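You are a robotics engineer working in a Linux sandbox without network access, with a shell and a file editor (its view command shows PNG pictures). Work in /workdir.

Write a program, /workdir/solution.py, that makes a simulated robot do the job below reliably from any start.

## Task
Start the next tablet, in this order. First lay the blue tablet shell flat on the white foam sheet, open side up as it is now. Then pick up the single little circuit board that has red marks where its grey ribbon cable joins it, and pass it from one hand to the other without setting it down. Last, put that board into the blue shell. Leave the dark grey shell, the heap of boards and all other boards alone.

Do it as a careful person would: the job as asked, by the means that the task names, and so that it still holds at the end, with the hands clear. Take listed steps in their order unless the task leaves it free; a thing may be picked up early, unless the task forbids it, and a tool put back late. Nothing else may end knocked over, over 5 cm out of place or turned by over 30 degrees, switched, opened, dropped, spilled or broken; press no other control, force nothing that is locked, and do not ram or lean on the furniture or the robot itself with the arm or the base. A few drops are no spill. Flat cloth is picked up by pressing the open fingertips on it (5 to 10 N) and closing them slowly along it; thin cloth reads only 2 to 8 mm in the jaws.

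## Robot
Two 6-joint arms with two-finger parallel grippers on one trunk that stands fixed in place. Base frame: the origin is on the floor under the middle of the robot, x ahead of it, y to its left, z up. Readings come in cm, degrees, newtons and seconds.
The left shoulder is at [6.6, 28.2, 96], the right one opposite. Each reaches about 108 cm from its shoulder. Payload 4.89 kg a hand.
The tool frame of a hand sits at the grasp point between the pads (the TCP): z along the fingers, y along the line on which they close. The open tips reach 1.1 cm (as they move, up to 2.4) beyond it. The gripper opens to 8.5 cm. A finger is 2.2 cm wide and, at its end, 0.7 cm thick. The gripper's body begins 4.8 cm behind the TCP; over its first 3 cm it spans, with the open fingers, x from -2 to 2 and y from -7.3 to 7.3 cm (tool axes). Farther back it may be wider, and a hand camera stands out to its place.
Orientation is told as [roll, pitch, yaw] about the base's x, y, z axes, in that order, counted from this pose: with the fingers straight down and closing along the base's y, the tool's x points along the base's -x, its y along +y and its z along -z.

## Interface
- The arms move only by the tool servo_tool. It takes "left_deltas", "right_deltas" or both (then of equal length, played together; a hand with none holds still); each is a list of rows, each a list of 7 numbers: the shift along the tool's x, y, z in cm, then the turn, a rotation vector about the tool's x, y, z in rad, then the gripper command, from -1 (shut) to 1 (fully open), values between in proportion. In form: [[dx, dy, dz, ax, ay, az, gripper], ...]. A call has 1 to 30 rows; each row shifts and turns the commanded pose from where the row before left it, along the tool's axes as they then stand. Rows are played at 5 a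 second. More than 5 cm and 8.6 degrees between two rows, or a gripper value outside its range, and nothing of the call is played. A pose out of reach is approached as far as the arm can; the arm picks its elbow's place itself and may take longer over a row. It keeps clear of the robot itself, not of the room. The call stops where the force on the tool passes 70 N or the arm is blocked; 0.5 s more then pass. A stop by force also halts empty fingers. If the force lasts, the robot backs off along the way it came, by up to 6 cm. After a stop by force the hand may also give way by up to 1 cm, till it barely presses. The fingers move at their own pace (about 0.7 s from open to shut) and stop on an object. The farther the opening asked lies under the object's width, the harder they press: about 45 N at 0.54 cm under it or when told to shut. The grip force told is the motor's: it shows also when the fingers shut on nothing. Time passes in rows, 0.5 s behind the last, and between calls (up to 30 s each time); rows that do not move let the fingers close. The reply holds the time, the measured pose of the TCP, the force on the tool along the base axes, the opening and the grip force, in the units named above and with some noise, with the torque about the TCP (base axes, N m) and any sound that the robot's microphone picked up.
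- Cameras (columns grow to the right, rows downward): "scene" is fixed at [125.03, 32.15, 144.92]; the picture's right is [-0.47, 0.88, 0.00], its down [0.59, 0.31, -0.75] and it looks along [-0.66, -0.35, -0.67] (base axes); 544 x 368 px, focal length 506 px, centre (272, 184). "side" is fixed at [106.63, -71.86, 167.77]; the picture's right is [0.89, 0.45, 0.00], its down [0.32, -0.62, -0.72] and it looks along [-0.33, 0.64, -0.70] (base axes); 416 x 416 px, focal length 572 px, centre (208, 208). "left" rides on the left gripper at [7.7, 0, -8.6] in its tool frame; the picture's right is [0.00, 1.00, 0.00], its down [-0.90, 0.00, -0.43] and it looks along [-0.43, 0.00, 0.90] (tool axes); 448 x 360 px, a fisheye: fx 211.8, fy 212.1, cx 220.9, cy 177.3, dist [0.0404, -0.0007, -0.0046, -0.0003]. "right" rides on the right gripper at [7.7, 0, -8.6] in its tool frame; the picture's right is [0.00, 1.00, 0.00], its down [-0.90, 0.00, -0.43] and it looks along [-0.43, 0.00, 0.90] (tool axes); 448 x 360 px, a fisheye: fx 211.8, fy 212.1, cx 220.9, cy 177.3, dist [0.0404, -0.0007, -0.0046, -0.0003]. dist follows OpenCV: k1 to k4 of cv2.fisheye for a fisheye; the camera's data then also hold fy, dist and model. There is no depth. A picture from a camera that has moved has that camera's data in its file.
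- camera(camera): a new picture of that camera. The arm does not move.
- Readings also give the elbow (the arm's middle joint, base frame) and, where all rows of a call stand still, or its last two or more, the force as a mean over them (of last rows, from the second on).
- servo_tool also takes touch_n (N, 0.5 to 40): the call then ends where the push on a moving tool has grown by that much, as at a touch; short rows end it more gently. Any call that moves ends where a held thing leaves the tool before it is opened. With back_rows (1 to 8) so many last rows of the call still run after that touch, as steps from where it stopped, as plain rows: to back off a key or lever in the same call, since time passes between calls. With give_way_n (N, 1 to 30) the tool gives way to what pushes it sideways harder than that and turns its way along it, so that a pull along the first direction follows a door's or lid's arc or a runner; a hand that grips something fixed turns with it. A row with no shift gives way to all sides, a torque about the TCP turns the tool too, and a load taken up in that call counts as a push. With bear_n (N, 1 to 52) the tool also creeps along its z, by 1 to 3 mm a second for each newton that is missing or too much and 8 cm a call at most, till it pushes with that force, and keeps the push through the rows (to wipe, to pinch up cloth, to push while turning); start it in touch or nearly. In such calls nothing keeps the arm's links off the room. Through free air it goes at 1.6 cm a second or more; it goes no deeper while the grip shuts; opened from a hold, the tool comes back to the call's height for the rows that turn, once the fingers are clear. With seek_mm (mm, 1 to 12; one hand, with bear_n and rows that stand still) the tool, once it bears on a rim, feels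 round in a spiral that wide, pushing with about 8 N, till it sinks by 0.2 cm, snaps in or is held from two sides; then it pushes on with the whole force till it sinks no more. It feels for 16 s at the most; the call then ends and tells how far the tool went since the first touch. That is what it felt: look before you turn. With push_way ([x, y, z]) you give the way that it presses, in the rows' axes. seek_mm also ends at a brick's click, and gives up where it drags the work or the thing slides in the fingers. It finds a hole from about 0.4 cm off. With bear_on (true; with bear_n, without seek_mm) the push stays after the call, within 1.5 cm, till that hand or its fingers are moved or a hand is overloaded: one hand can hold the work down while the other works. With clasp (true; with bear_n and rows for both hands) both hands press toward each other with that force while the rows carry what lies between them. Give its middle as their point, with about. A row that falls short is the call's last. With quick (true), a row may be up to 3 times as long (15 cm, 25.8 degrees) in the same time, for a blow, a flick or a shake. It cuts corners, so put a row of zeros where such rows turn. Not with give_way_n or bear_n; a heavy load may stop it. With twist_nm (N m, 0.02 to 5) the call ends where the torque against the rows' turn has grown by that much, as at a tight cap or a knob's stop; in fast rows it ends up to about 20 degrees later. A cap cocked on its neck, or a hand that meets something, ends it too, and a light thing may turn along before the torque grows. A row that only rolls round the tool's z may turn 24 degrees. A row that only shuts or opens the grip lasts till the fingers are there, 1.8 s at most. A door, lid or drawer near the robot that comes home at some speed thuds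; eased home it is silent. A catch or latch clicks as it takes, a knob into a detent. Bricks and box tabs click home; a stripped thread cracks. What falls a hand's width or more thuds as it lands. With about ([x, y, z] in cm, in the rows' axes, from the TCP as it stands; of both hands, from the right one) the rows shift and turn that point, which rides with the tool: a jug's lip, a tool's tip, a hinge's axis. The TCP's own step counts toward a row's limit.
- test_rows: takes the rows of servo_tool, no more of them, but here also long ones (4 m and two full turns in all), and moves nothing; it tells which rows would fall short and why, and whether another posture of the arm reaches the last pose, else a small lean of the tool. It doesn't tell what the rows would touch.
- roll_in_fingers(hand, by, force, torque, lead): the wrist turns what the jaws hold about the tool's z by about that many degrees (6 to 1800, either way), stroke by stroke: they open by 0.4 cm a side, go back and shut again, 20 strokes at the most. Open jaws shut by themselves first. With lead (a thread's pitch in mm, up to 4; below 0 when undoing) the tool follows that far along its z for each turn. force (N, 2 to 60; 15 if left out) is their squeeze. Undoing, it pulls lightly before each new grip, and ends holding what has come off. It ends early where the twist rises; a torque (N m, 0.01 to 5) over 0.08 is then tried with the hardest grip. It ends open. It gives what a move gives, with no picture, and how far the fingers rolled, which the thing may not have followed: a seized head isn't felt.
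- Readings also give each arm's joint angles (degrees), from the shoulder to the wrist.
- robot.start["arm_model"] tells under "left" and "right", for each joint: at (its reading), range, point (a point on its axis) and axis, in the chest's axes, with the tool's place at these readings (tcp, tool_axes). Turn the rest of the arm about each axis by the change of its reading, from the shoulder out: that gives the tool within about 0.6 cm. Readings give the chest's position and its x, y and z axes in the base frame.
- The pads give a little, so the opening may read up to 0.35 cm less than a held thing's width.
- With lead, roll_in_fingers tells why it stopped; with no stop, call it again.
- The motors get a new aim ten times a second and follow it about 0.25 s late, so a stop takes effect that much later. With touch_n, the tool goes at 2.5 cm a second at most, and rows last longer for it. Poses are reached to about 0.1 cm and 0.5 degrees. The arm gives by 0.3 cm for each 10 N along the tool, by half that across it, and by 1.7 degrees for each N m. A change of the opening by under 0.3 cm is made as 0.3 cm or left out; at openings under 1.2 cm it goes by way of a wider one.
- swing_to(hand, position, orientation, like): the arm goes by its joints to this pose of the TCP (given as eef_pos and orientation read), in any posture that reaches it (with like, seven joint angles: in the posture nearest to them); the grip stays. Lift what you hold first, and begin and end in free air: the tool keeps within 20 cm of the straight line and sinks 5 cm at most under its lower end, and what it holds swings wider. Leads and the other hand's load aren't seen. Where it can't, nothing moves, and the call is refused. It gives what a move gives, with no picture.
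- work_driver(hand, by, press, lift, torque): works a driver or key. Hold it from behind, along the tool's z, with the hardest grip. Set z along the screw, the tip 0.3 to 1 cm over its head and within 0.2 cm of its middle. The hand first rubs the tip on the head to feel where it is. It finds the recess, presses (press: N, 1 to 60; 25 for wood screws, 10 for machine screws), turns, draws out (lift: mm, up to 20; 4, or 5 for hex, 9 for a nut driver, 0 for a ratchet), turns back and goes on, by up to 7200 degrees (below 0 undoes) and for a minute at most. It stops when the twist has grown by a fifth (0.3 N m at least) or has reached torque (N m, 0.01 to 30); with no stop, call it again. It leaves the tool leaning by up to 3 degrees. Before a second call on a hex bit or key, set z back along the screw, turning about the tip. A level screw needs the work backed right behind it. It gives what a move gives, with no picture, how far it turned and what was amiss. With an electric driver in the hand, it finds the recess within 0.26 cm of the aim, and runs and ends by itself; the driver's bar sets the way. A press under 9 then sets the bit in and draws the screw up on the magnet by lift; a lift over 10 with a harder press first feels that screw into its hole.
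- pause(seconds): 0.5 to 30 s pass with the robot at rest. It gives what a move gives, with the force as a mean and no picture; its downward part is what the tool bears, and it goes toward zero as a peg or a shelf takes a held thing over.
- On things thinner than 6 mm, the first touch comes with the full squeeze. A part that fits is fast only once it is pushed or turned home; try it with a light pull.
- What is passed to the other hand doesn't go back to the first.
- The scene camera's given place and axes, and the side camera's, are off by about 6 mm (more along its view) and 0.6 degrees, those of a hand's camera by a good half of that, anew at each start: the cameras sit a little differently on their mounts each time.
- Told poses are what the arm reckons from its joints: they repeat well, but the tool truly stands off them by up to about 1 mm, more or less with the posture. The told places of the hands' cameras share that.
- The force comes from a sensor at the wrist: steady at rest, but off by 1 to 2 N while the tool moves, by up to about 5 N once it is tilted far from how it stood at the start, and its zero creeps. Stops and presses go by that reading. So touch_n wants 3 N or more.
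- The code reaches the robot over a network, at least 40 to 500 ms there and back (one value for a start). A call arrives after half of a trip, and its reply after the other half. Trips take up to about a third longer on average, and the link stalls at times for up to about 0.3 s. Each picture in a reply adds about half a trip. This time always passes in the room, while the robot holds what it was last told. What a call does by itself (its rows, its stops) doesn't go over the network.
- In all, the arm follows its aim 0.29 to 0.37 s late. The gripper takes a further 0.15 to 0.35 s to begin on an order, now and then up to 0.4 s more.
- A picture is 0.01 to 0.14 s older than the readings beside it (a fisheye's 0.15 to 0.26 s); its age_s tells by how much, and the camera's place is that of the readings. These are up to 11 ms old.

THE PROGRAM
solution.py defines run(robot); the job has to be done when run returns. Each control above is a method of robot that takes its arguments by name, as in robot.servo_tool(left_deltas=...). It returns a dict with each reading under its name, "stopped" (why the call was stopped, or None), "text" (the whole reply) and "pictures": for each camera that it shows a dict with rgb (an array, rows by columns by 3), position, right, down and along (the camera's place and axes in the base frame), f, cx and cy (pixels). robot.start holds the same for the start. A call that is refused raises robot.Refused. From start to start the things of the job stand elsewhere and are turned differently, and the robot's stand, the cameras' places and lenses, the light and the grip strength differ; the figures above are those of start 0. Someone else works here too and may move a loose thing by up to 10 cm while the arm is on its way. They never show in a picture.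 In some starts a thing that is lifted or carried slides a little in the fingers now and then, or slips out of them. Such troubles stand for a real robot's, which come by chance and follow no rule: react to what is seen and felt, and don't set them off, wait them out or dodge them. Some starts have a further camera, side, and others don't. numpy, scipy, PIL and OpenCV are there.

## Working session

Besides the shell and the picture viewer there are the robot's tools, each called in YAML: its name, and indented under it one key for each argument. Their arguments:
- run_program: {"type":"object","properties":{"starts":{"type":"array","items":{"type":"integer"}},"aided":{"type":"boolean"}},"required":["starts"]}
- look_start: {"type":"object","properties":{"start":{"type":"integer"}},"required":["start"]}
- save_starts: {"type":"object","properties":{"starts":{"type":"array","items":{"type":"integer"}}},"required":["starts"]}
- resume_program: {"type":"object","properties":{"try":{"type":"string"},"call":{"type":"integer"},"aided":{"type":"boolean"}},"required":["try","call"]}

Start 0 reads:
time: 0.0
left_eef_pos: [64.25, 31.23, 98.41]
left_orientation: [0.0, 0.0, 0.0]
left_wrist_force: [0.0, 0.0, 0.0]
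left_torque: [0.0, 0.0, 0.0]
left_opening: 8.52
left_gripper_force: 0.0
left_joint angles: [-2.6, 15.3, 0.0, 96.2, 111.6, 90.0, -2.6]
left_elbow: [17.21, 41.8, 136.99]
right_eef_pos: [53.28, -17.36, 102.78]
right_orientation: [0.0, 0.0, 0.0]
right_wrist_force: [0.0, 0.0, 0.0]
right_torque: [0.0, 0.0, 0.0]
right_opening: 8.52
right_gripper_force: 0.1
right_joint angles: [13.0, 5.5, 0.0, 101.2, 106.8, 90.0, 13.0]
right_elbow: [9.81, -40.39, 138.31]
chest position: [-0.01, 0.0, 96.0]
chest axes: [[1.0, -0.0002, 0.0], [0.0002, 1.0, 0.0], [0.0, 0.0, 1.0]]
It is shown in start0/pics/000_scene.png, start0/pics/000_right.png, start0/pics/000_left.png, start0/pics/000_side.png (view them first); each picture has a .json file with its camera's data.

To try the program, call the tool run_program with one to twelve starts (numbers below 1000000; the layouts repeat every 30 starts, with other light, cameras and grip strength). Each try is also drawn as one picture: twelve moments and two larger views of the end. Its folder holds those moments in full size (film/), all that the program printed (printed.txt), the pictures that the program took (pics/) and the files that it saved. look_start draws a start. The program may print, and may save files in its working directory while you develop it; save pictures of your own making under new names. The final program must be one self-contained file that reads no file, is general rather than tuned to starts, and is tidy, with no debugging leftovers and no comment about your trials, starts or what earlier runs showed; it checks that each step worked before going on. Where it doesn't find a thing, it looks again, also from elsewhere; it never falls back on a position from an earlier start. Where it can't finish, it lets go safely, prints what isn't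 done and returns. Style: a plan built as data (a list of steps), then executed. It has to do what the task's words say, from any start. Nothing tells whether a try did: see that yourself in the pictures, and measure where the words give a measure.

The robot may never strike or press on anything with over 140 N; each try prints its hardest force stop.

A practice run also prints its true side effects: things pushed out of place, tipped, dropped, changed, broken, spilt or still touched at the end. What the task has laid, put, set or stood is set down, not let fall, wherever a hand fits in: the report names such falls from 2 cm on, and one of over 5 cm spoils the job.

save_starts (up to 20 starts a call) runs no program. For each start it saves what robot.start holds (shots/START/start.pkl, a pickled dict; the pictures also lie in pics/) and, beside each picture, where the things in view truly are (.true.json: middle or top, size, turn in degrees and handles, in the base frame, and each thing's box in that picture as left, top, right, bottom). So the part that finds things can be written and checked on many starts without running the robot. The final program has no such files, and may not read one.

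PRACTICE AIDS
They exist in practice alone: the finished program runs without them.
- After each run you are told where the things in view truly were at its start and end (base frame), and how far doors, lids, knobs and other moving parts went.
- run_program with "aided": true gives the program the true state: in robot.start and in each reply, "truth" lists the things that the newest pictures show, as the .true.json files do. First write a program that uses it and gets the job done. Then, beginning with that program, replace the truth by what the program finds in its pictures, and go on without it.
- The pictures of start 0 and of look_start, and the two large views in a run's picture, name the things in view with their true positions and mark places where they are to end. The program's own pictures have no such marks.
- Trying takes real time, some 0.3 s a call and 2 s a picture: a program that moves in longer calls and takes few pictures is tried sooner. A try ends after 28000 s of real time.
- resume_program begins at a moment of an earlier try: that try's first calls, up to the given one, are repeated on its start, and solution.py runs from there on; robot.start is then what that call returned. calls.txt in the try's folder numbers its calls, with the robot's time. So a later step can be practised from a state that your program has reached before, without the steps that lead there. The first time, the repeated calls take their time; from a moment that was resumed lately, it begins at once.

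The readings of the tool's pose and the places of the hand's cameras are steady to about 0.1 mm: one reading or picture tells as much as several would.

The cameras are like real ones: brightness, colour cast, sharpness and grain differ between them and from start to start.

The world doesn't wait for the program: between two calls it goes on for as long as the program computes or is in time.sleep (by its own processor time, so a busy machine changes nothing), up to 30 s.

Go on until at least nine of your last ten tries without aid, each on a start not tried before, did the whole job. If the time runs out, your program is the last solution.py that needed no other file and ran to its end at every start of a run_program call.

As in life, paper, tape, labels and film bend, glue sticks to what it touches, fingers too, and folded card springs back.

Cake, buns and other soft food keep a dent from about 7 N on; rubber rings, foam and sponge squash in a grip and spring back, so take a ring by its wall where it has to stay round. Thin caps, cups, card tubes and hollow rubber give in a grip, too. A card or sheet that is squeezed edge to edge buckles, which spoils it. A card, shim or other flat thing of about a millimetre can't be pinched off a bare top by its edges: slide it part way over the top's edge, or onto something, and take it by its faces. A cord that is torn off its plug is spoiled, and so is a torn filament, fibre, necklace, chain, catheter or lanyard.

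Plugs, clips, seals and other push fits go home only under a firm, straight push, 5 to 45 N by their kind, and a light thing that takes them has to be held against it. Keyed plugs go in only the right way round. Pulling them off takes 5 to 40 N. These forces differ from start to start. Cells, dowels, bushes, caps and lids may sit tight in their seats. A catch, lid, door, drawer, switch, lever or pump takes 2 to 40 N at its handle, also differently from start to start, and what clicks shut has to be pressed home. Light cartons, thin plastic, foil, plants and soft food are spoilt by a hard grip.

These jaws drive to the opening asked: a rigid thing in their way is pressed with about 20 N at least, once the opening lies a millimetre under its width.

```bash
cd /workdir; ls -laR . | head -50; cat start0/pics/*.json
```

```text
.:
total 16
drwxr-xr-x  4 agent agent 4096 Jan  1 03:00 .
drwxr-xr-x 22 root  root  4096 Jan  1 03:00 ..
drwxr-xr-x  2 agent agent 4096 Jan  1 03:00 pics
drwxr-xr-x  3 agent agent 4096 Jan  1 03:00 start0

./pics:
total 8
drwxr-xr-x 2 agent agent 4096 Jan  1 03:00 .
drwxr-xr-x 4 agent agent 4096 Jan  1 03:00 ..

./start0:
total 12
drwxr-xr-x 3 agent agent 4096 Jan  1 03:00 .
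drwxr-xr-x 4 agent agent 4096 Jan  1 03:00 ..
drwxr-xr-x 2 agent agent 4096 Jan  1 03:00 pics

./start0/pics:
total 1008
drwxr-xr-x 2 agent agent   4096 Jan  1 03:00 .
drwxr-xr-x 3 agent agent   4096 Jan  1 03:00 ..
-rw-r--r-- 1 agent agent    272 Jan  1  1970 000_left.json
-rw-r--r-- 1 agent agent 208695 Jan  1  1970 000_left.png
-rw-r--r-- 1 agent agent    274 Jan  1  1970 000_right.json
-rw-r--r-- 1 agent agent 229702 Jan  1  1970 000_right.png
-rw-r--r-- 1 agent agent    197 Jan  1  1970 000_scene.json
-rw-r--r-- 1 agent agent 274224 Jan  1  1970 000_scene.png
-rw-r--r-- 1 agent agent    196 Jan  1  1970 000_side.json
-rw-r--r-- 1 agent agent 289505 Jan  1  1970 000_side.png
{"position": [56.47, 31.12, 107.12], "right": [0.0021, 1.0, -0.001], "down": [0.9024, -0.0015, 0.4311], "along": [0.4311, -0.0017, -0.9024], "f": 211.8, "cx": 220.9, "cy": 177.3, "fy": 212.1, "dist": [0.0404, -0.0007, -0.0046, -0.0003], "model": "fisheye", "age_s": 0.183}{"position": [45.44, -17.34, 111.37], "right": [0.0023, 1.0, -0.0005], "down": [0.9025, -0.0019, 0.4308], "along": [0.4308, -0.0014, -0.9025], "f": 211.8, "cx": 220.9, "cy": 177.3, "fy": 212.1, "dist": [0.0404, -0.0007, -0.0046, -0.0003], "model": "fisheye", "age_s": 0.211}{"position": [125.03, 32.15, 144.92], "right": [-0.4682, 0.8836, 0.0], "down": [0.5884, 0.3118, -0.7461], "along": [-0.6592, -0.3493, -0.6659], "f": 505.5, "cx": 272.0, "cy": 184.0, "age_s": 0.029}{"position": [106.63, -71.86, 167.77], "right": [0.8913, 0.4534, 0.0], "down": [0.316, -0.6212, -0.7172], "along": [-0.3251, 0.6392, -0.6969], "f": 571.5, "cx": 208.0, "cy": 208.0, "age_s": 0.021}
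```

View /workdir/start0/pics/000_scene.png

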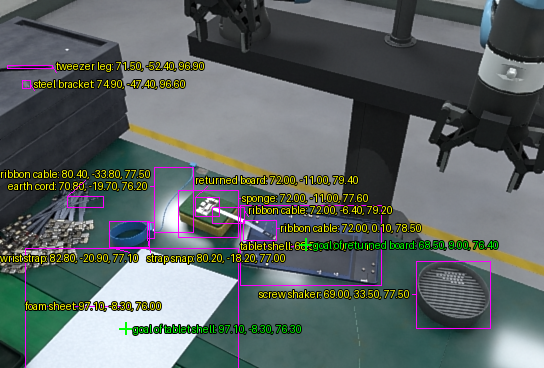

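View /workdir/start0/pics/000_right.png

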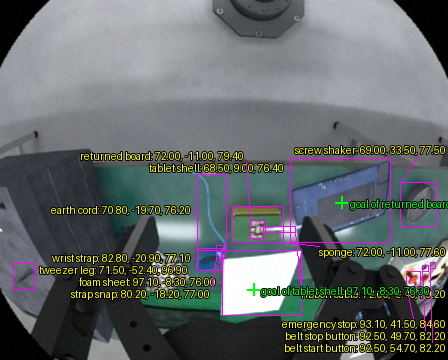

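View /workdir/start0/pics/000_left.png

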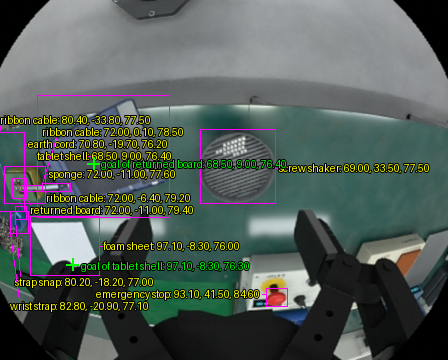

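View /workdir/start0/pics/000_side.png

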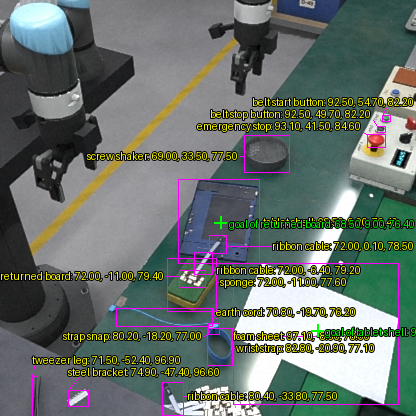

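save_starts:
  starts: [0,1,2,3,4,5,6,7,8,9,10,11,12,13,14,15,16,17,18,19]

```text
shots/0: start.pkl, pics/000_scene.true.json, pics/000_right.true.json, pics/000_left.true.json, pics/000_side.true.json
shots/1: start.pkl, pics/000_scene.true.json, pics/000_right.true.json, pics/000_left.true.json, pics/000_side.true.json
shots/2: start.pkl, pics/000_scene.true.json, pics/000_right.true.json, pics/000_left.true.json, pics/000_side.true.json
shots/3: start.pkl, pics/000_scene.true.json, pics/000_right.true.json, pics/000_left.true.json, pics/000_side.true.json
shots/4: start.pkl, pics/000_scene.true.json, pics/000_right.true.json, pics/000_left.true.json, pics/000_side.true.json
shots/5: start.pkl, pics/000_scene.true.json, pics/000_right.true.json, pics/000_left.true.json, pics/000_side.true.json
shots/6: start.pkl, pics/000_scene.true.json, pics/000_right.true.json, pics/000_left.true.json, pics/000_side.true.json
shots/7: start.pkl, pics/000_scene.true.json, pics/000_right.true.json, pics/000_left.true.json, pics/000_side.true.json
shots/8: start.pkl, pics/000_scene.true.json, pics/000_right.true.json, pics/000_left.true.json, pics/000_side.true.json
shots/9: start.pkl, pics/000_scene.true.json, pics/000_right.true.json, pics/000_left.true.json, pics/000_side.true.json
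shots/10: start.pkl, pics/000_scene.true.json, pics/000_right.true.json, pics/000_left.true.json, pics/000_side.true.json
shots/11: start.pkl, pics/000_scene.true.json, pics/000_right.true.json, pics/000_left.true.json, pics/000_side.true.json
shots/12: start.pkl, pics/000_scene.true.json, pics/000_right.true.json, pics/000_left.true.json, pics/000_side.true.json
shots/13: start.pkl, pics/000_scene.true.json, pics/000_right.true.json, pics/000_left.true.json, pics/000_side.true.json
shots/14: start.pkl, pics/000_scene.true.json, pics/000_right.true.json, pics/000_left.true.json, pics/000_side.true.json
shots/15: start.pkl, pics/000_scene.true.json, pics/000_right.true.json, pics/000_left.true.json, pics/000_side.true.json
shots/16: start.pkl, pics/000_scene.true.json, pics/000_right.true.json, pics/000_left.true.json, pics/000_side.true.json
shots/17: start.pkl, pics/000_scene.true.json, pics/000_right.true.json, pics/000_left.true.json, pics/000_side.true.json
shots/18: start.pkl, pics/000_scene.true.json, pics/000_right.true.json, pics/000_left.true.json, pics/000_side.true.json
shots/19: start.pkl, pics/000_scene.true.json, pics/000_right.true.json, pics/000_left.true.json, pics/000_side.true.json
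```

save_starts:
  starts: [20,21,22,23,24,25,26,27,28,29]

```text
shots/20: start.pkl, pics/000_scene.true.json, pics/000_right.true.json, pics/000_left.true.json, pics/000_side.true.json
shots/21: start.pkl, pics/000_scene.true.json, pics/000_right.true.json, pics/000_left.true.json, pics/000_side.true.json
shots/22: start.pkl, pics/000_scene.true.json, pics/000_right.true.json, pics/000_left.true.json, pics/000_side.true.json
shots/23: start.pkl, pics/000_scene.true.json, pics/000_right.true.json, pics/000_left.true.json, pics/000_side.true.json
shots/24: start.pkl, pics/000_scene.true.json, pics/000_right.true.json, pics/000_left.true.json, pics/000_side.true.json
shots/25: start.pkl, pics/000_scene.true.json, pics/000_right.true.json, pics/000_left.true.json, pics/000_side.true.json
shots/26: start.pkl, pics/000_scene.true.json, pics/000_right.true.json, pics/000_left.true.json, pics/000_side.true.json
shots/27: start.pkl, pics/000_scene.true.json, pics/000_right.true.json, pics/000_left.true.json, pics/000_side.true.json
shots/28: start.pkl, pics/000_scene.true.json, pics/000_right.true.json, pics/000_left.true.json, pics/000_side.true.json
shots/29: start.pkl, pics/000_scene.true.json, pics/000_right.true.json, pics/000_left.true.json, pics/000_side.true.json
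```

```bash
cd /workdir; ls -R shots/0; for f in shots/0/pics/*.true.json; do echo $f; cat $f; echo; done; python -c "
import pickle
s=pickle.load(open('shots/0/start.pkl','rb'))
for k,v in s.items():
    if k=='pictures':
        for c,p in v.items(): print(c,{a:(b if a!='rgb' else b.shape) for a,b in p.items()})
    else: print(k,repr(v))
"; nproc; free -g; python --version; pip list 2>/dev/null
```

```text
shots/0:
pics
start.pkl

shots/0/pics:
000_left.json
000_left.png
000_left.true.json
000_right.json
000_right.png
000_right.true.json
000_scene.json
000_scene.png
000_scene.true.json
000_side.json
000_side.png
000_side.true.json
shots/0/pics/000_left.true.json
{"time_s": 0.0, "things": [{"name": "tablet shell", "centre": [68.5, 9.0, 76.4], "size": [14.6, 23.6, 0.8], "yaw": -163.0, "tilt": 0, "foot_top_z": [76.0, 76.7], "box": [37, 95, 169, 217]}, {"name": "foam sheet", "centre": [97.1, -8.3, 76.0], "corners": [[112.4, -18.0, 75.8], [110.3, 0.8, 75.8], [81.8, 1.4, 76.1], [83.9, -17.3, 76.1]], "top_z": 76.1, "own_corners": [[81.8, 1.4, 76.1], [83.9, -17.3, 76.1], [112.4, -18.0, 75.8], [110.3, 0.8, 75.8]], "lies_open": 1.0, "box": [30, 216, 99, 275]}, {"name": "returned board", "centre": [72.0, -11.0, 79.4], "size": [2.6, 4.4, 0.3], "yaw": 90.0, "tilt": 0, "foot_top_z": [79.2, 79.5], "box": [12, 178, 26, 198]}, {"name": "screw shaker", "centre": [69.0, 33.5, 77.5], "size": [11.0, 10.8, 3.0], "yaw": -70.0, "tilt": 0, "foot_top_z": [76.0, 79.0], "box": [200, 129, 275, 203]}, {"name": "earth cord", "centre": [70.8, -19.7, 76.2], "corners": [[79.9, -17.8, 76.7], [79.6, -17.2, 76.6], [61.3, -22.2, 76.6], [61.3, -22.2, 76.6]], "top_z": 76.7, "box": [-13, 132, 24, 211]}, {"name": "sponge", "centre": [72.0, -11.0, 77.6], "corners": [[75.0, -15.5, 76.3], [75.0, -6.5, 76.3], [69.0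, -6.5, 76.3], [69.0, -15.5, 77.7]], "top_z": 79.2, "box": [4, 166, 45, 203]}, {"name": "ribbon cable", "centre": [72.0, -6.4, 79.2], "moves": "turns", "axis": [-1.0, 0.0, 0.0], "pivot": [72.0, -9.8, 79.3], "now": 2.0, "shut_open": [0.0, 120.0], "box": [21, 185, 42, 191]}, {"name": "emergency stop", "centre": [93.1, 41.5, 84.6], "handles": [[93.1, 41.5, 84.8]], "moves": "slides", "axis": [0.0, 0.0, -1.0], "now": 0.0, "shut_open": [0.0, 0.6], "box": [266, 288, 287, 306]}, {"name": "ribbon cable", "centre": [72.0, 0.1, 78.5], "moves": "turns", "axis": [-1.0, 0.0, 0.0], "pivot": [72.0, -3.2, 79.1], "now": 8.3, "shut_open": [0.0, 120.0], "box": [42, 183, 70, 191]}, {"name": "strap snap", "centre": [80.2, -18.2, 77.0], "size": [0.8, 2.0, 2.1], "yaw": 134.0, "tilt": 0, "foot_top_z": [76.0, 78.1], "box": [15, 206, 26, 219]}, {"name": "belt stop button", "centre": [92.5, 49.7, 82.2], "handles": [[92.5, 49.7, 82.6]], "moves": "slides", "axis": [0.0, 0.0, -1.0], "now": -0.0, "shut_open": [0.0, 0.4]}, {"name": "steel bracket", "centre": [74.9, -47.4, 96.6], "size": [2.6, 0.8, 0.3], "yaw": -115.0, "tilt": 0, "foot_top_z": [96.5, 96.8]}, {"name": "wrist strap", "centre": [82.8, -20.9, 77.1], "corners": [[85.5, -22.3, 78.2], [81.7, -18.2, 76.1], [80.2, -19.7, 76.1], [84.2, -23.6, 78.2]], "top_z": 78.2, "own_corners": [[80.4, -18.7, 76.1], [80.7, -18.4, 76.1], [80.7, -18.4, 78.2], [80.5, -18.7, 78.2]], "lies_open": 0.17, "box": [10, 211, 28, 233]}, {"name": "tweezer leg", "centre": [71.5, -52.4, 96.9], "moves": "turns", "axis": [-0.01, 0.01, -1.0], "pivot": [74.2, -56.2, 96.8], "now": -0.0, "shut_open": [0.0, 3.0]}, {"name": "belt start button", "centre": [92.5, 54.7, 82.2], "handles": [[92.5, 54.7, 82.6]], "moves": "slides", "axis": [0.0, 0.0, -1.0], "now": -0.0, "shut_open": [0.0, 0.4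]}, {"name": "ribbon cable", "centre": [80.4, -33.8, 77.5], "moves": "turns", "axis": [0.58, 0.79, 0.2], "pivot": [83.1, -35.8, 77.6], "now": -8.6, "shut_open": [0.0, 120.0], "box": [-11, 200, -8, 218]}]}
shots/0/pics/000_right.true.json
{"time_s": 0.0, "things": [{"name": "tablet shell", "centre": [68.5, 9.0, 76.4], "size": [14.6, 23.6, 0.8], "yaw": -163.0, "tilt": 0, "foot_top_z": [76.0, 76.7], "box": [290, 158, 390, 242]}, {"name": "foam sheet", "centre": [97.1, -8.3, 76.0], "corners": [[112.4, -18.0, 75.8], [110.3, 0.8, 75.8], [81.8, 1.4, 76.1], [83.9, -17.3, 76.1]], "top_z": 76.1, "own_corners": [[81.8, 1.4, 76.1], [83.9, -17.3, 76.1], [112.4, -18.0, 75.8], [110.3, 0.8, 75.8]], "lies_open": 1.0, "box": [222, 250, 301, 315]}, {"name": "returned board", "centre": [72.0, -11.0, 79.4], "size": [2.6, 4.4, 0.3], "yaw": 90.0, "tilt": 0, "foot_top_z": [79.2, 79.5], "box": [250, 220, 265, 238]}, {"name": "screw shaker", "centre": [69.0, 33.5, 77.5], "size": [11.0, 10.8, 3.0], "yaw": -70.0, "tilt": 0, "foot_top_z": [76.0, 79.0], "box": [400, 182, 436, 226]}, {"name": "earth cord", "centre": [70.8, -19.7, 76.2], "corners": [[79.9, -17.8, 76.7], [79.6, -17.2, 76.6], [61.3, -22.2, 76.6], [61.3, -22.2, 76.6]], "top_z": 76.7, "box": [197, 174, 226, 250]}, {"name": "sponge", "centre": [72.0, -11.0, 77.6], "corners": [[75.0, -15.5, 76.3], [75.0, -6.5, 76.3], [69.0, -6.5, 76.3], [69.0, -15.5, 77.7]], "top_z": 79.2, "box": [232, 206, 283, 242]}, {"name": "ribbon cable", "centre": [72.0, -6.4, 79.2], "moves": "turns", "axis": [-1.0, 0.0, 0.0], "pivot": [72.0, -9.8, 79.3], "now": 2.0, "shut_open": [0.0, 120.0], "box": [263, 226, 295, 232]}, {"name": "emergency stop", "centre": [93.1, 41.5, 84.6], "handles": [[93.1, 41.5, 84.8]], "moves": "slides", "axis": [0.0, 0.0, -1.0], "now": 0.0, "shut_open":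 [0.0, 0.6], "box": [406, 271, 420, 286]}, {"name": "ribbon cable", "centre": [72.0, 0.1, 78.5], "moves": "turns", "axis": [-1.0, 0.0, 0.0], "pivot": [72.0, -3.2, 79.1], "now": 8.3, "shut_open": [0.0, 120.0]}, {"name": "strap snap", "centre": [80.2, -18.2, 77.0], "size": [0.8, 2.0, 2.1], "yaw": 134.0, "tilt": 0, "foot_top_z": [76.0, 78.1], "box": [216, 245, 225, 258]}, {"name": "belt stop button", "centre": [92.5, 49.7, 82.2], "handles": [[92.5, 49.7, 82.6]], "moves": "slides", "axis": [0.0, 0.0, -1.0], "now": -0.0, "shut_open": [0.0, 0.4], "box": [422, 265, 428, 271]}, {"name": "steel bracket", "centre": [74.9, -47.4, 96.6], "size": [2.6, 0.8, 0.3], "yaw": -115.0, "tilt": 0, "foot_top_z": [96.5, 96.8]}, {"name": "wrist strap", "centre": [82.8, -20.9, 77.1], "corners": [[85.5, -22.3, 78.2], [81.7, -18.2, 76.1], [80.2, -19.7, 76.1], [84.2, -23.6, 78.2]], "top_z": 78.2, "own_corners": [[80.4, -18.7, 76.1], [80.7, -18.4, 76.1], [80.7, -18.4, 78.2], [80.5, -18.7, 78.2]], "lies_open": 0.17, "box": [197, 248, 221, 270]}, {"name": "tweezer leg", "centre": [71.5, -52.4, 96.9], "moves": "turns", "axis": [-0.01, 0.01, -1.0], "pivot": [74.2, -56.2, 96.8], "now": -0.0, "shut_open": [0.0, 3.0], "box": [13, 263, 35, 289]}, {"name": "belt start button", "centre": [92.5, 54.7, 82.2], "handles": [[92.5, 54.7, 82.6]], "moves": "slides", "axis": [0.0, 0.0, -1.0], "now": -0.0, "shut_open": [0.0, 0.4], "box": [430, 262, 435, 268]}, {"name": "ribbon cable", "centre": [80.4, -33.8, 77.5], "moves": "turns", "axis": [0.58, 0.79, 0.2], "pivot": [83.1, -35.8, 77.6], "now": -8.6, "shut_open": [0.0, 120.0]}]}
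shots/0/pics/000_scene.true.json
{"time_s": 0.0, "things": [{"name": "tablet shell", "centre": [68.5, 9.0, 76.4], "size": [14.6, 23.6, 0.8], "yaw": -163.0, "tilt": 0, "foot_top_z": [76.0, 76.7], "box": [240, 205, 381, 285]}, {"name": "foam sheet", "centre": [97.1, -8.3, 76.0], "corners": [[112.4, -18.0, 75.8], [110.3, 0.8, 75.8], [81.8, 1.4, 76.1], [83.9, -17.3, 76.1]], "top_z": 76.1, "own_corners": [[81.8, 1.4, 76.1], [83.9, -17.3, 76.1], [112.4, -18.0, 75.8], [110.3, 0.8, 75.8]], "lies_open": 1.0, "box": [25, 248, 238, 368]}, {"name": "returned board", "centre": [72.0, -11.0, 79.4], "size": [2.6, 4.4, 0.3], "yaw": 90.0, "tilt": 0, "foot_top_z": [79.2, 79.5], "box": [195, 197, 219, 216]}, {"name": "screw shaker", "centre": [69.0, 33.5, 77.5], "size": [11.0, 10.8, 3.0], "yaw": -70.0, "tilt": 0, "foot_top_z": [76.0, 79.0], "box": [416, 261, 490, 328]}, {"name": "earth cord", "centre": [70.8, -19.7, 76.2], "corners": [[79.9, -17.8, 76.7], [79.6, -17.2, 76.6], [61.3, -22.2, 76.6], [61.3, -22.2, 76.6]], "top_z": 76.7, "box": [154, 167, 193, 232]}, {"name": "sponge", "centre": [72.0, -11.0, 77.6], "corners": [[75.0, -15.5, 76.3], [75.0, -6.5, 76.3], [69.0, -6.5, 76.3], [69.0, -15.5, 77.7]], "top_z": 79.2, "box": [178, 190, 238, 237]}, {"name": "ribbon cable", "centre": [72.0, -6.4, 79.2], "moves": "turns", "axis": [-1.0, 0.0, 0.0], "pivot": [72.0, -9.8, 79.3], "now": 2.0, "shut_open": [0.0, 120.0], "box": [212, 207, 244, 223]}, {"name": "emergency stop", "centre": [93.1, 41.5, 84.6], "handles": [[93.1, 41.5, 84.8]], "moves": "slides", "axis": [0.0, 0.0, -1.0], "now": 0.0, "shut_open": [0.0, 0.6]}, {"name": "ribbon cable", "centre": [72.0, 0.1, 78.5], "moves": "turns", "axis": [-1.0, 0.0, 0.0], "pivot": [72.0, -3.2, 79.1], "now": 8.3, "shut_open": [0.0, 120.0], "box": [243, 220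, 276, 240]}, {"name": "strap snap", "centre": [80.2, -18.2, 77.0], "size": [0.8, 2.0, 2.1], "yaw": 134.0, "tilt": 0, "foot_top_z": [76.0, 78.1], "box": [147, 222, 154, 238]}, {"name": "belt stop button", "centre": [92.5, 49.7, 82.2], "handles": [[92.5, 49.7, 82.6]], "moves": "slides", "axis": [0.0, 0.0, -1.0], "now": -0.0, "shut_open": [0.0, 0.4]}, {"name": "steel bracket", "centre": [74.9, -47.4, 96.6], "size": [2.6, 0.8, 0.3], "yaw": -115.0, "tilt": 0, "foot_top_z": [96.5, 96.8], "box": [22, 80, 30, 88]}, {"name": "wrist strap", "centre": [82.8, -20.9, 77.1], "corners": [[85.5, -22.3, 78.2], [81.7, -18.2, 76.1], [80.2, -19.7, 76.1], [84.2, -23.6, 78.2]], "top_z": 78.2, "own_corners": [[80.4, -18.7, 76.1], [80.7, -18.4, 76.1], [80.7, -18.4, 78.2], [80.5, -18.7, 78.2]], "lies_open": 0.17, "box": [109, 221, 149, 247]}, {"name": "tweezer leg", "centre": [71.5, -52.4, 96.9], "moves": "turns", "axis": [-0.01, 0.01, -1.0], "pivot": [74.2, -56.2, 96.8], "now": -0.0, "shut_open": [0.0, 3.0], "box": [7, 65, 52, 68]}, {"name": "belt start button", "centre": [92.5, 54.7, 82.2], "handles": [[92.5, 54.7, 82.6]], "moves": "slides", "axis": [0.0, 0.0, -1.0], "now": -0.0, "shut_open": [0.0, 0.4]}, {"name": "ribbon cable", "centre": [80.4, -33.8, 77.5], "moves": "turns", "axis": [0.58, 0.79, 0.2], "pivot": [83.1, -35.8, 77.6], "now": -8.6, "shut_open": [0.0, 120.0], "box": [67, 196, 103, 207]}]}
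shots/0/pics/000_side.true.json
{"time_s": 0.0, "things": [{"name": "tablet shell", "centre": [68.5, 9.0, 76.4], "size": [14.6, 23.6, 0.8], "yaw": -163.0, "tilt": 0, "foot_top_z": [76.0, 76.7], "box": [178, 179, 259, 263]}, {"name": "foam sheet", "centre": [97.1, -8.3, 76.0], "corners": [[112.4, -18.0, 75.8], [110.3, 0.8, 75.8], [81.8, 1.4, 76.1], [83.9, -17.3, 76.1]], "top_z": 76.1, "own_corners": [[81.8, 1.4, 76.1], [83.9, -17.3, 76.1], [112.4, -18.0, 75.8], [110.3, 0.8, 75.8]], "lies_open": 1.0, "box": [233, 263, 398, 404]}, {"name": "returned board", "centre": [72.0, -11.0, 79.4], "size": [2.6, 4.4, 0.3], "yaw": 90.0, "tilt": 0, "foot_top_z": [79.2, 79.5], "box": [179, 270, 205, 287]}, {"name": "screw shaker", "centre": [69.0, 33.5, 77.5], "size": [11.0, 10.8, 3.0], "yaw": -70.0, "tilt": 0, "foot_top_z": [76.0, 79.0], "box": [244, 135, 289, 172]}, {"name": "earth cord", "centre": [70.8, -19.7, 76.2], "corners": [[79.9, -17.8, 76.7], [79.6, -17.2, 76.6], [61.3, -22.2, 76.6], [61.3, -22.2, 76.6]], "top_z": 76.7, "box": [116, 308, 212, 326]}, {"name": "sponge", "centre": [72.0, -11.0, 77.6], "corners": [[75.0, -15.5, 76.3], [75.0, -6.5, 76.3], [69.0, -6.5, 76.3], [69.0, -15.5, 77.7]], "top_z": 79.2, "box": [167, 258, 216, 311]}, {"name": "ribbon cable", "centre": [72.0, -6.4, 79.2], "moves": "turns", "axis": [-1.0, 0.0, 0.0], "pivot": [72.0, -9.8, 79.3], "now": 2.0, "shut_open": [0.0, 120.0], "box": [194, 252, 212, 274]}, {"name": "emergency stop", "centre": [93.1, 41.5, 84.6], "handles": [[93.1, 41.5, 84.8]], "moves": "slides", "axis": [0.0, 0.0, -1.0], "now": 0.0, "shut_open": [0.0, 0.6], "box": [367, 134, 385, 147]}, {"name": "ribbon cable", "centre": [72.0, 0.1, 78.5], "moves": "turns", "axis": [-1.0, 0.0, 0.0], "pivot": [72.0, -3.2, 79.1], "now": 8.3, "shut_open":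 [0.0, 120.0], "box": [209, 235, 226, 253]}, {"name": "strap snap", "centre": [80.2, -18.2, 77.0], "size": [0.8, 2.0, 2.1], "yaw": 134.0, "tilt": 0, "foot_top_z": [76.0, 78.1], "box": [208, 323, 219, 334]}, {"name": "belt stop button", "centre": [92.5, 49.7, 82.2], "handles": [[92.5, 49.7, 82.6]], "moves": "slides", "axis": [0.0, 0.0, -1.0], "now": -0.0, "shut_open": [0.0, 0.4], "box": [377, 126, 385, 132]}, {"name": "steel bracket", "centre": [74.9, -47.4, 96.6], "size": [2.6, 0.8, 0.3], "yaw": -115.0, "tilt": 0, "foot_top_z": [96.5, 96.8], "box": [68, 390, 88, 406]}, {"name": "wrist strap", "centre": [82.8, -20.9, 77.1], "corners": [[85.5, -22.3, 78.2], [81.7, -18.2, 76.1], [80.2, -19.7, 76.1], [84.2, -23.6, 78.2]], "top_z": 78.2, "own_corners": [[80.4, -18.7, 76.1], [80.7, -18.4, 76.1], [80.7, -18.4, 78.2], [80.5, -18.7, 78.2]], "lies_open": 0.17, "box": [207, 328, 232, 365]}, {"name": "tweezer leg", "centre": [71.5, -52.4, 96.9], "moves": "turns", "axis": [-0.01, 0.01, -1.0], "pivot": [74.2, -56.2, 96.8], "now": -0.0, "shut_open": [0.0, 3.0], "box": [32, 376, 37, 416]}, {"name": "belt start button", "centre": [92.5, 54.7, 82.2], "handles": [[92.5, 54.7, 82.6]], "moves": "slides", "axis": [0.0, 0.0, -1.0], "now": -0.0, "shut_open": [0.0, 0.4], "box": [382, 115, 390, 121]}, {"name": "ribbon cable", "centre": [80.4, -33.8, 77.5], "moves": "turns", "axis": [0.58, 0.79, 0.2], "pivot": [83.1, -35.8, 77.6], "now": -8.6, "shut_open": [0.0, 120.0], "box": [162, 382, 183, 415]}]}
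stopped None
text 'time: 0.0\nleft_eef_pos: [64.25, 31.23, 98.41]\nleft_orientation: [0.0, 0.0, 0.0]\nleft_wrist_force: [0.0, 0.0, 0.0]\nleft_torque: [0.0, 0.0, 0.0]\nleft_opening: 8.52\nleft_gripper_force: 0.0\nleft_joint angles: [-2.6, 15.3, 0.0, 96.2, 111.6, 90.0, -2.6]\nleft_elbow: [17.21, 41.8, 136.99]\nright_eef_pos: [53.28, -17.36, 102.78]\nright_orientation: [0.0, 0.0, 0.0]\nright_wrist_force: [0.0, 0.0, 0.0]\nright_torque: [0.0, 0.0, 0.0]\nright_opening: 8.52\nright_gripper_force: 0.1\nright_joint angles: [13.0, 5.5, 0.0, 101.2, 106.8, 90.0, 13.0]\nright_elbow: [9.81, -40.39, 138.31]\nchest position: [-0.01, 0.0, 96.0]\nchest axes: [[1.0, -0.0002, 0.0], [0.0002, 1.0, 0.0], [0.0, 0.0, 1.0]]'
time 0.0
left_eef_pos [64.25, 31.23, 98.41]
left_orientation [0.0, 0.0, 0.0]
left_wrist_force [0.0, 0.0, 0.0]
left_torque [0.0, 0.0, 0.0]
left_opening 8.52
left_gripper_force 0.0
left_joint angles [-2.6, 15.3, 0.0, 96.2, 111.6, 90.0, -2.6]
left_elbow [17.21, 41.8, 136.99]
right_eef_pos [53.28, -17.36, 102.78]
right_orientation [0.0, 0.0, 0.0]
right_wrist_force [0.0, 0.0, 0.0]
right_torque [0.0, 0.0, 0.0]
right_opening 8.52
right_gripper_force 0.1
right_joint angles [13.0, 5.5, 0.0, 101.2, 106.8, 90.0, 13.0]
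right_elbow [9.81, -40.39, 138.31]
chest position [-0.01, 0.0, 96.0]
chest axes [[1.0, -0.0002, 0.0], [0.0002, 1.0, 0.0], [0.0, 0.0, 1.0]]
scene {'position': array([125.03,  32.15, 144.92]), 'right': array([-0.4682,  0.8836,  0.    ]), 'down': array([ 0.5884,  0.3118, -0.7461]), 'along': array([-0.6592, -0.3493, -0.6659]), 'f': 505.5, 'cx': 272.0, 'cy': 184.0, 'age_s': 0.029, 'rgb': (368, 544, 3)}
right {'position': array([ 45.44, -17.34, 111.37]), 'right': array([ 2.3e-03,  1.0e+00, -5.0e-04]), 'down': array([ 0.9025, -0.0019,  0.4308]), 'along': array([ 0.4308, -0.0014, -0.9025]), 'f': 211.8, 'cx': 220.9, 'cy': 177.3, 'fy': 212.1, 'dist': array([ 0.0404, -0.0007, -0.0046, -0.0003]), 'model': 'fisheye', 'age_s': 0.211, 'rgb': (360, 448, 3)}
left {'position': array([ 56.47,  31.12, 107.12]), 'right': array([ 0.0021,  1.    , -0.001 ]), 'down': array([ 0.9024, -0.0015,  0.4311]), 'along': array([ 0.4311, -0.0017, -0.9024]), 'f': 211.8, 'cx': 220.9, 'cy': 177.3, 'fy': 212.1, 'dist': array([ 0.0404, -0.0007, -0.0046, -0.0003]), 'model': 'fisheye', 'age_s': 0.183, 'rgb': (360, 448, 3)}
side {'position': array([106.63, -71.86, 167.77]), 'right': array([0.8913, 0.4534, 0.    ]), 'down': array([ 0.316 , -0.6212, -0.7172]), 'along': array([-0.3251,  0.6392, -0.6969]), 'f': 571.5, 'cx': 208.0, 'cy': 208.0, 'age_s': 0.021, 'rgb': (416, 416, 3)}
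arm_model {'left': {'at': [-2.62, 15.29, 0.0, 96.25, 111.57, 89.98, -2.62], 'range': [[-170.0, 170.0], [-95.0, 112.0], [0.0, 0.0], [2.0, 164.0], [-66.0, 273.0], [-170.0, 170.0], [-175.0, 175.0]], 'point': [[6.0, 42.0, 0.0], [6.63, 28.21, 0.0], [6.63, 28.21, 0.0], [17.23, 41.81, 41.0], [53.65, 43.48, 26.6], [54.23, 30.79, 26.6], [64.23, 31.24, 16.61]], 'axis': [[0.0, 0.0, -1.0], [-0.0457, 0.999, 0.0], [0.0, 0.0, 0.0], [-0.0457, 0.999, 0.0], [0.0457, -0.999, 0.0], [0.999, 0.0457, 0.0005], [-0.0005, 0.0004, 1.0]], 'slides': [False, False, False, False, False, False, False], 'tcp': [64.24, 31.24, 2.4], 'tool_axes': [[-1.0, 0.0, -0.0005], [0.0, 1.0, -0.0004], [0.0005, -0.0004, -1.0]]}, 'right': {'at': [12.99, 5.53, 0.0, 101.25, 106.8, 89.98, 13.0], 'range': [[-170.0, 170.0], [-95.0, 112.0], [0.0, 0.0], [2.0, 164.0], [-66.0, 273.0], [-170.0, 170.0], [-175.0, 175.0]], 'point': [[6.0, -42.0, 0.0], [2.9, -28.55, 0.0], [2.9, -28.55, 0.0], [9.83, -40.4, 42.3], [46.4, -31.96, 30.99], [43.55, -19.59, 30.99], [53.3, -17.34, 20.99]], 'axis': [[0.0, 0.0, 1.0], [-0.2247, 0.9744, 0.0], [0.0, 0.0, 0.0], [-0.2247, 0.9744, 0.0], [0.2247, -0.9744, 0.0], [-0.9744, -0.2247, -0.0003], [0.0002, 0.0003, -1.0]], 'slides': [False, False, False, False, False, False, False], 'tcp': [53.3, -17.33, 6.78], 'tool_axes': [[-1.0, 0.0002, -0.0002], [0.0002, 1.0, 0.0003], [0.0002, 0.0003, -1.0]]}}
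2
               total        used        free      shared  buff/cache   available
Mem:               3           0           3           0           0           3
Swap:              0           0           0
Python 3.13.15
```

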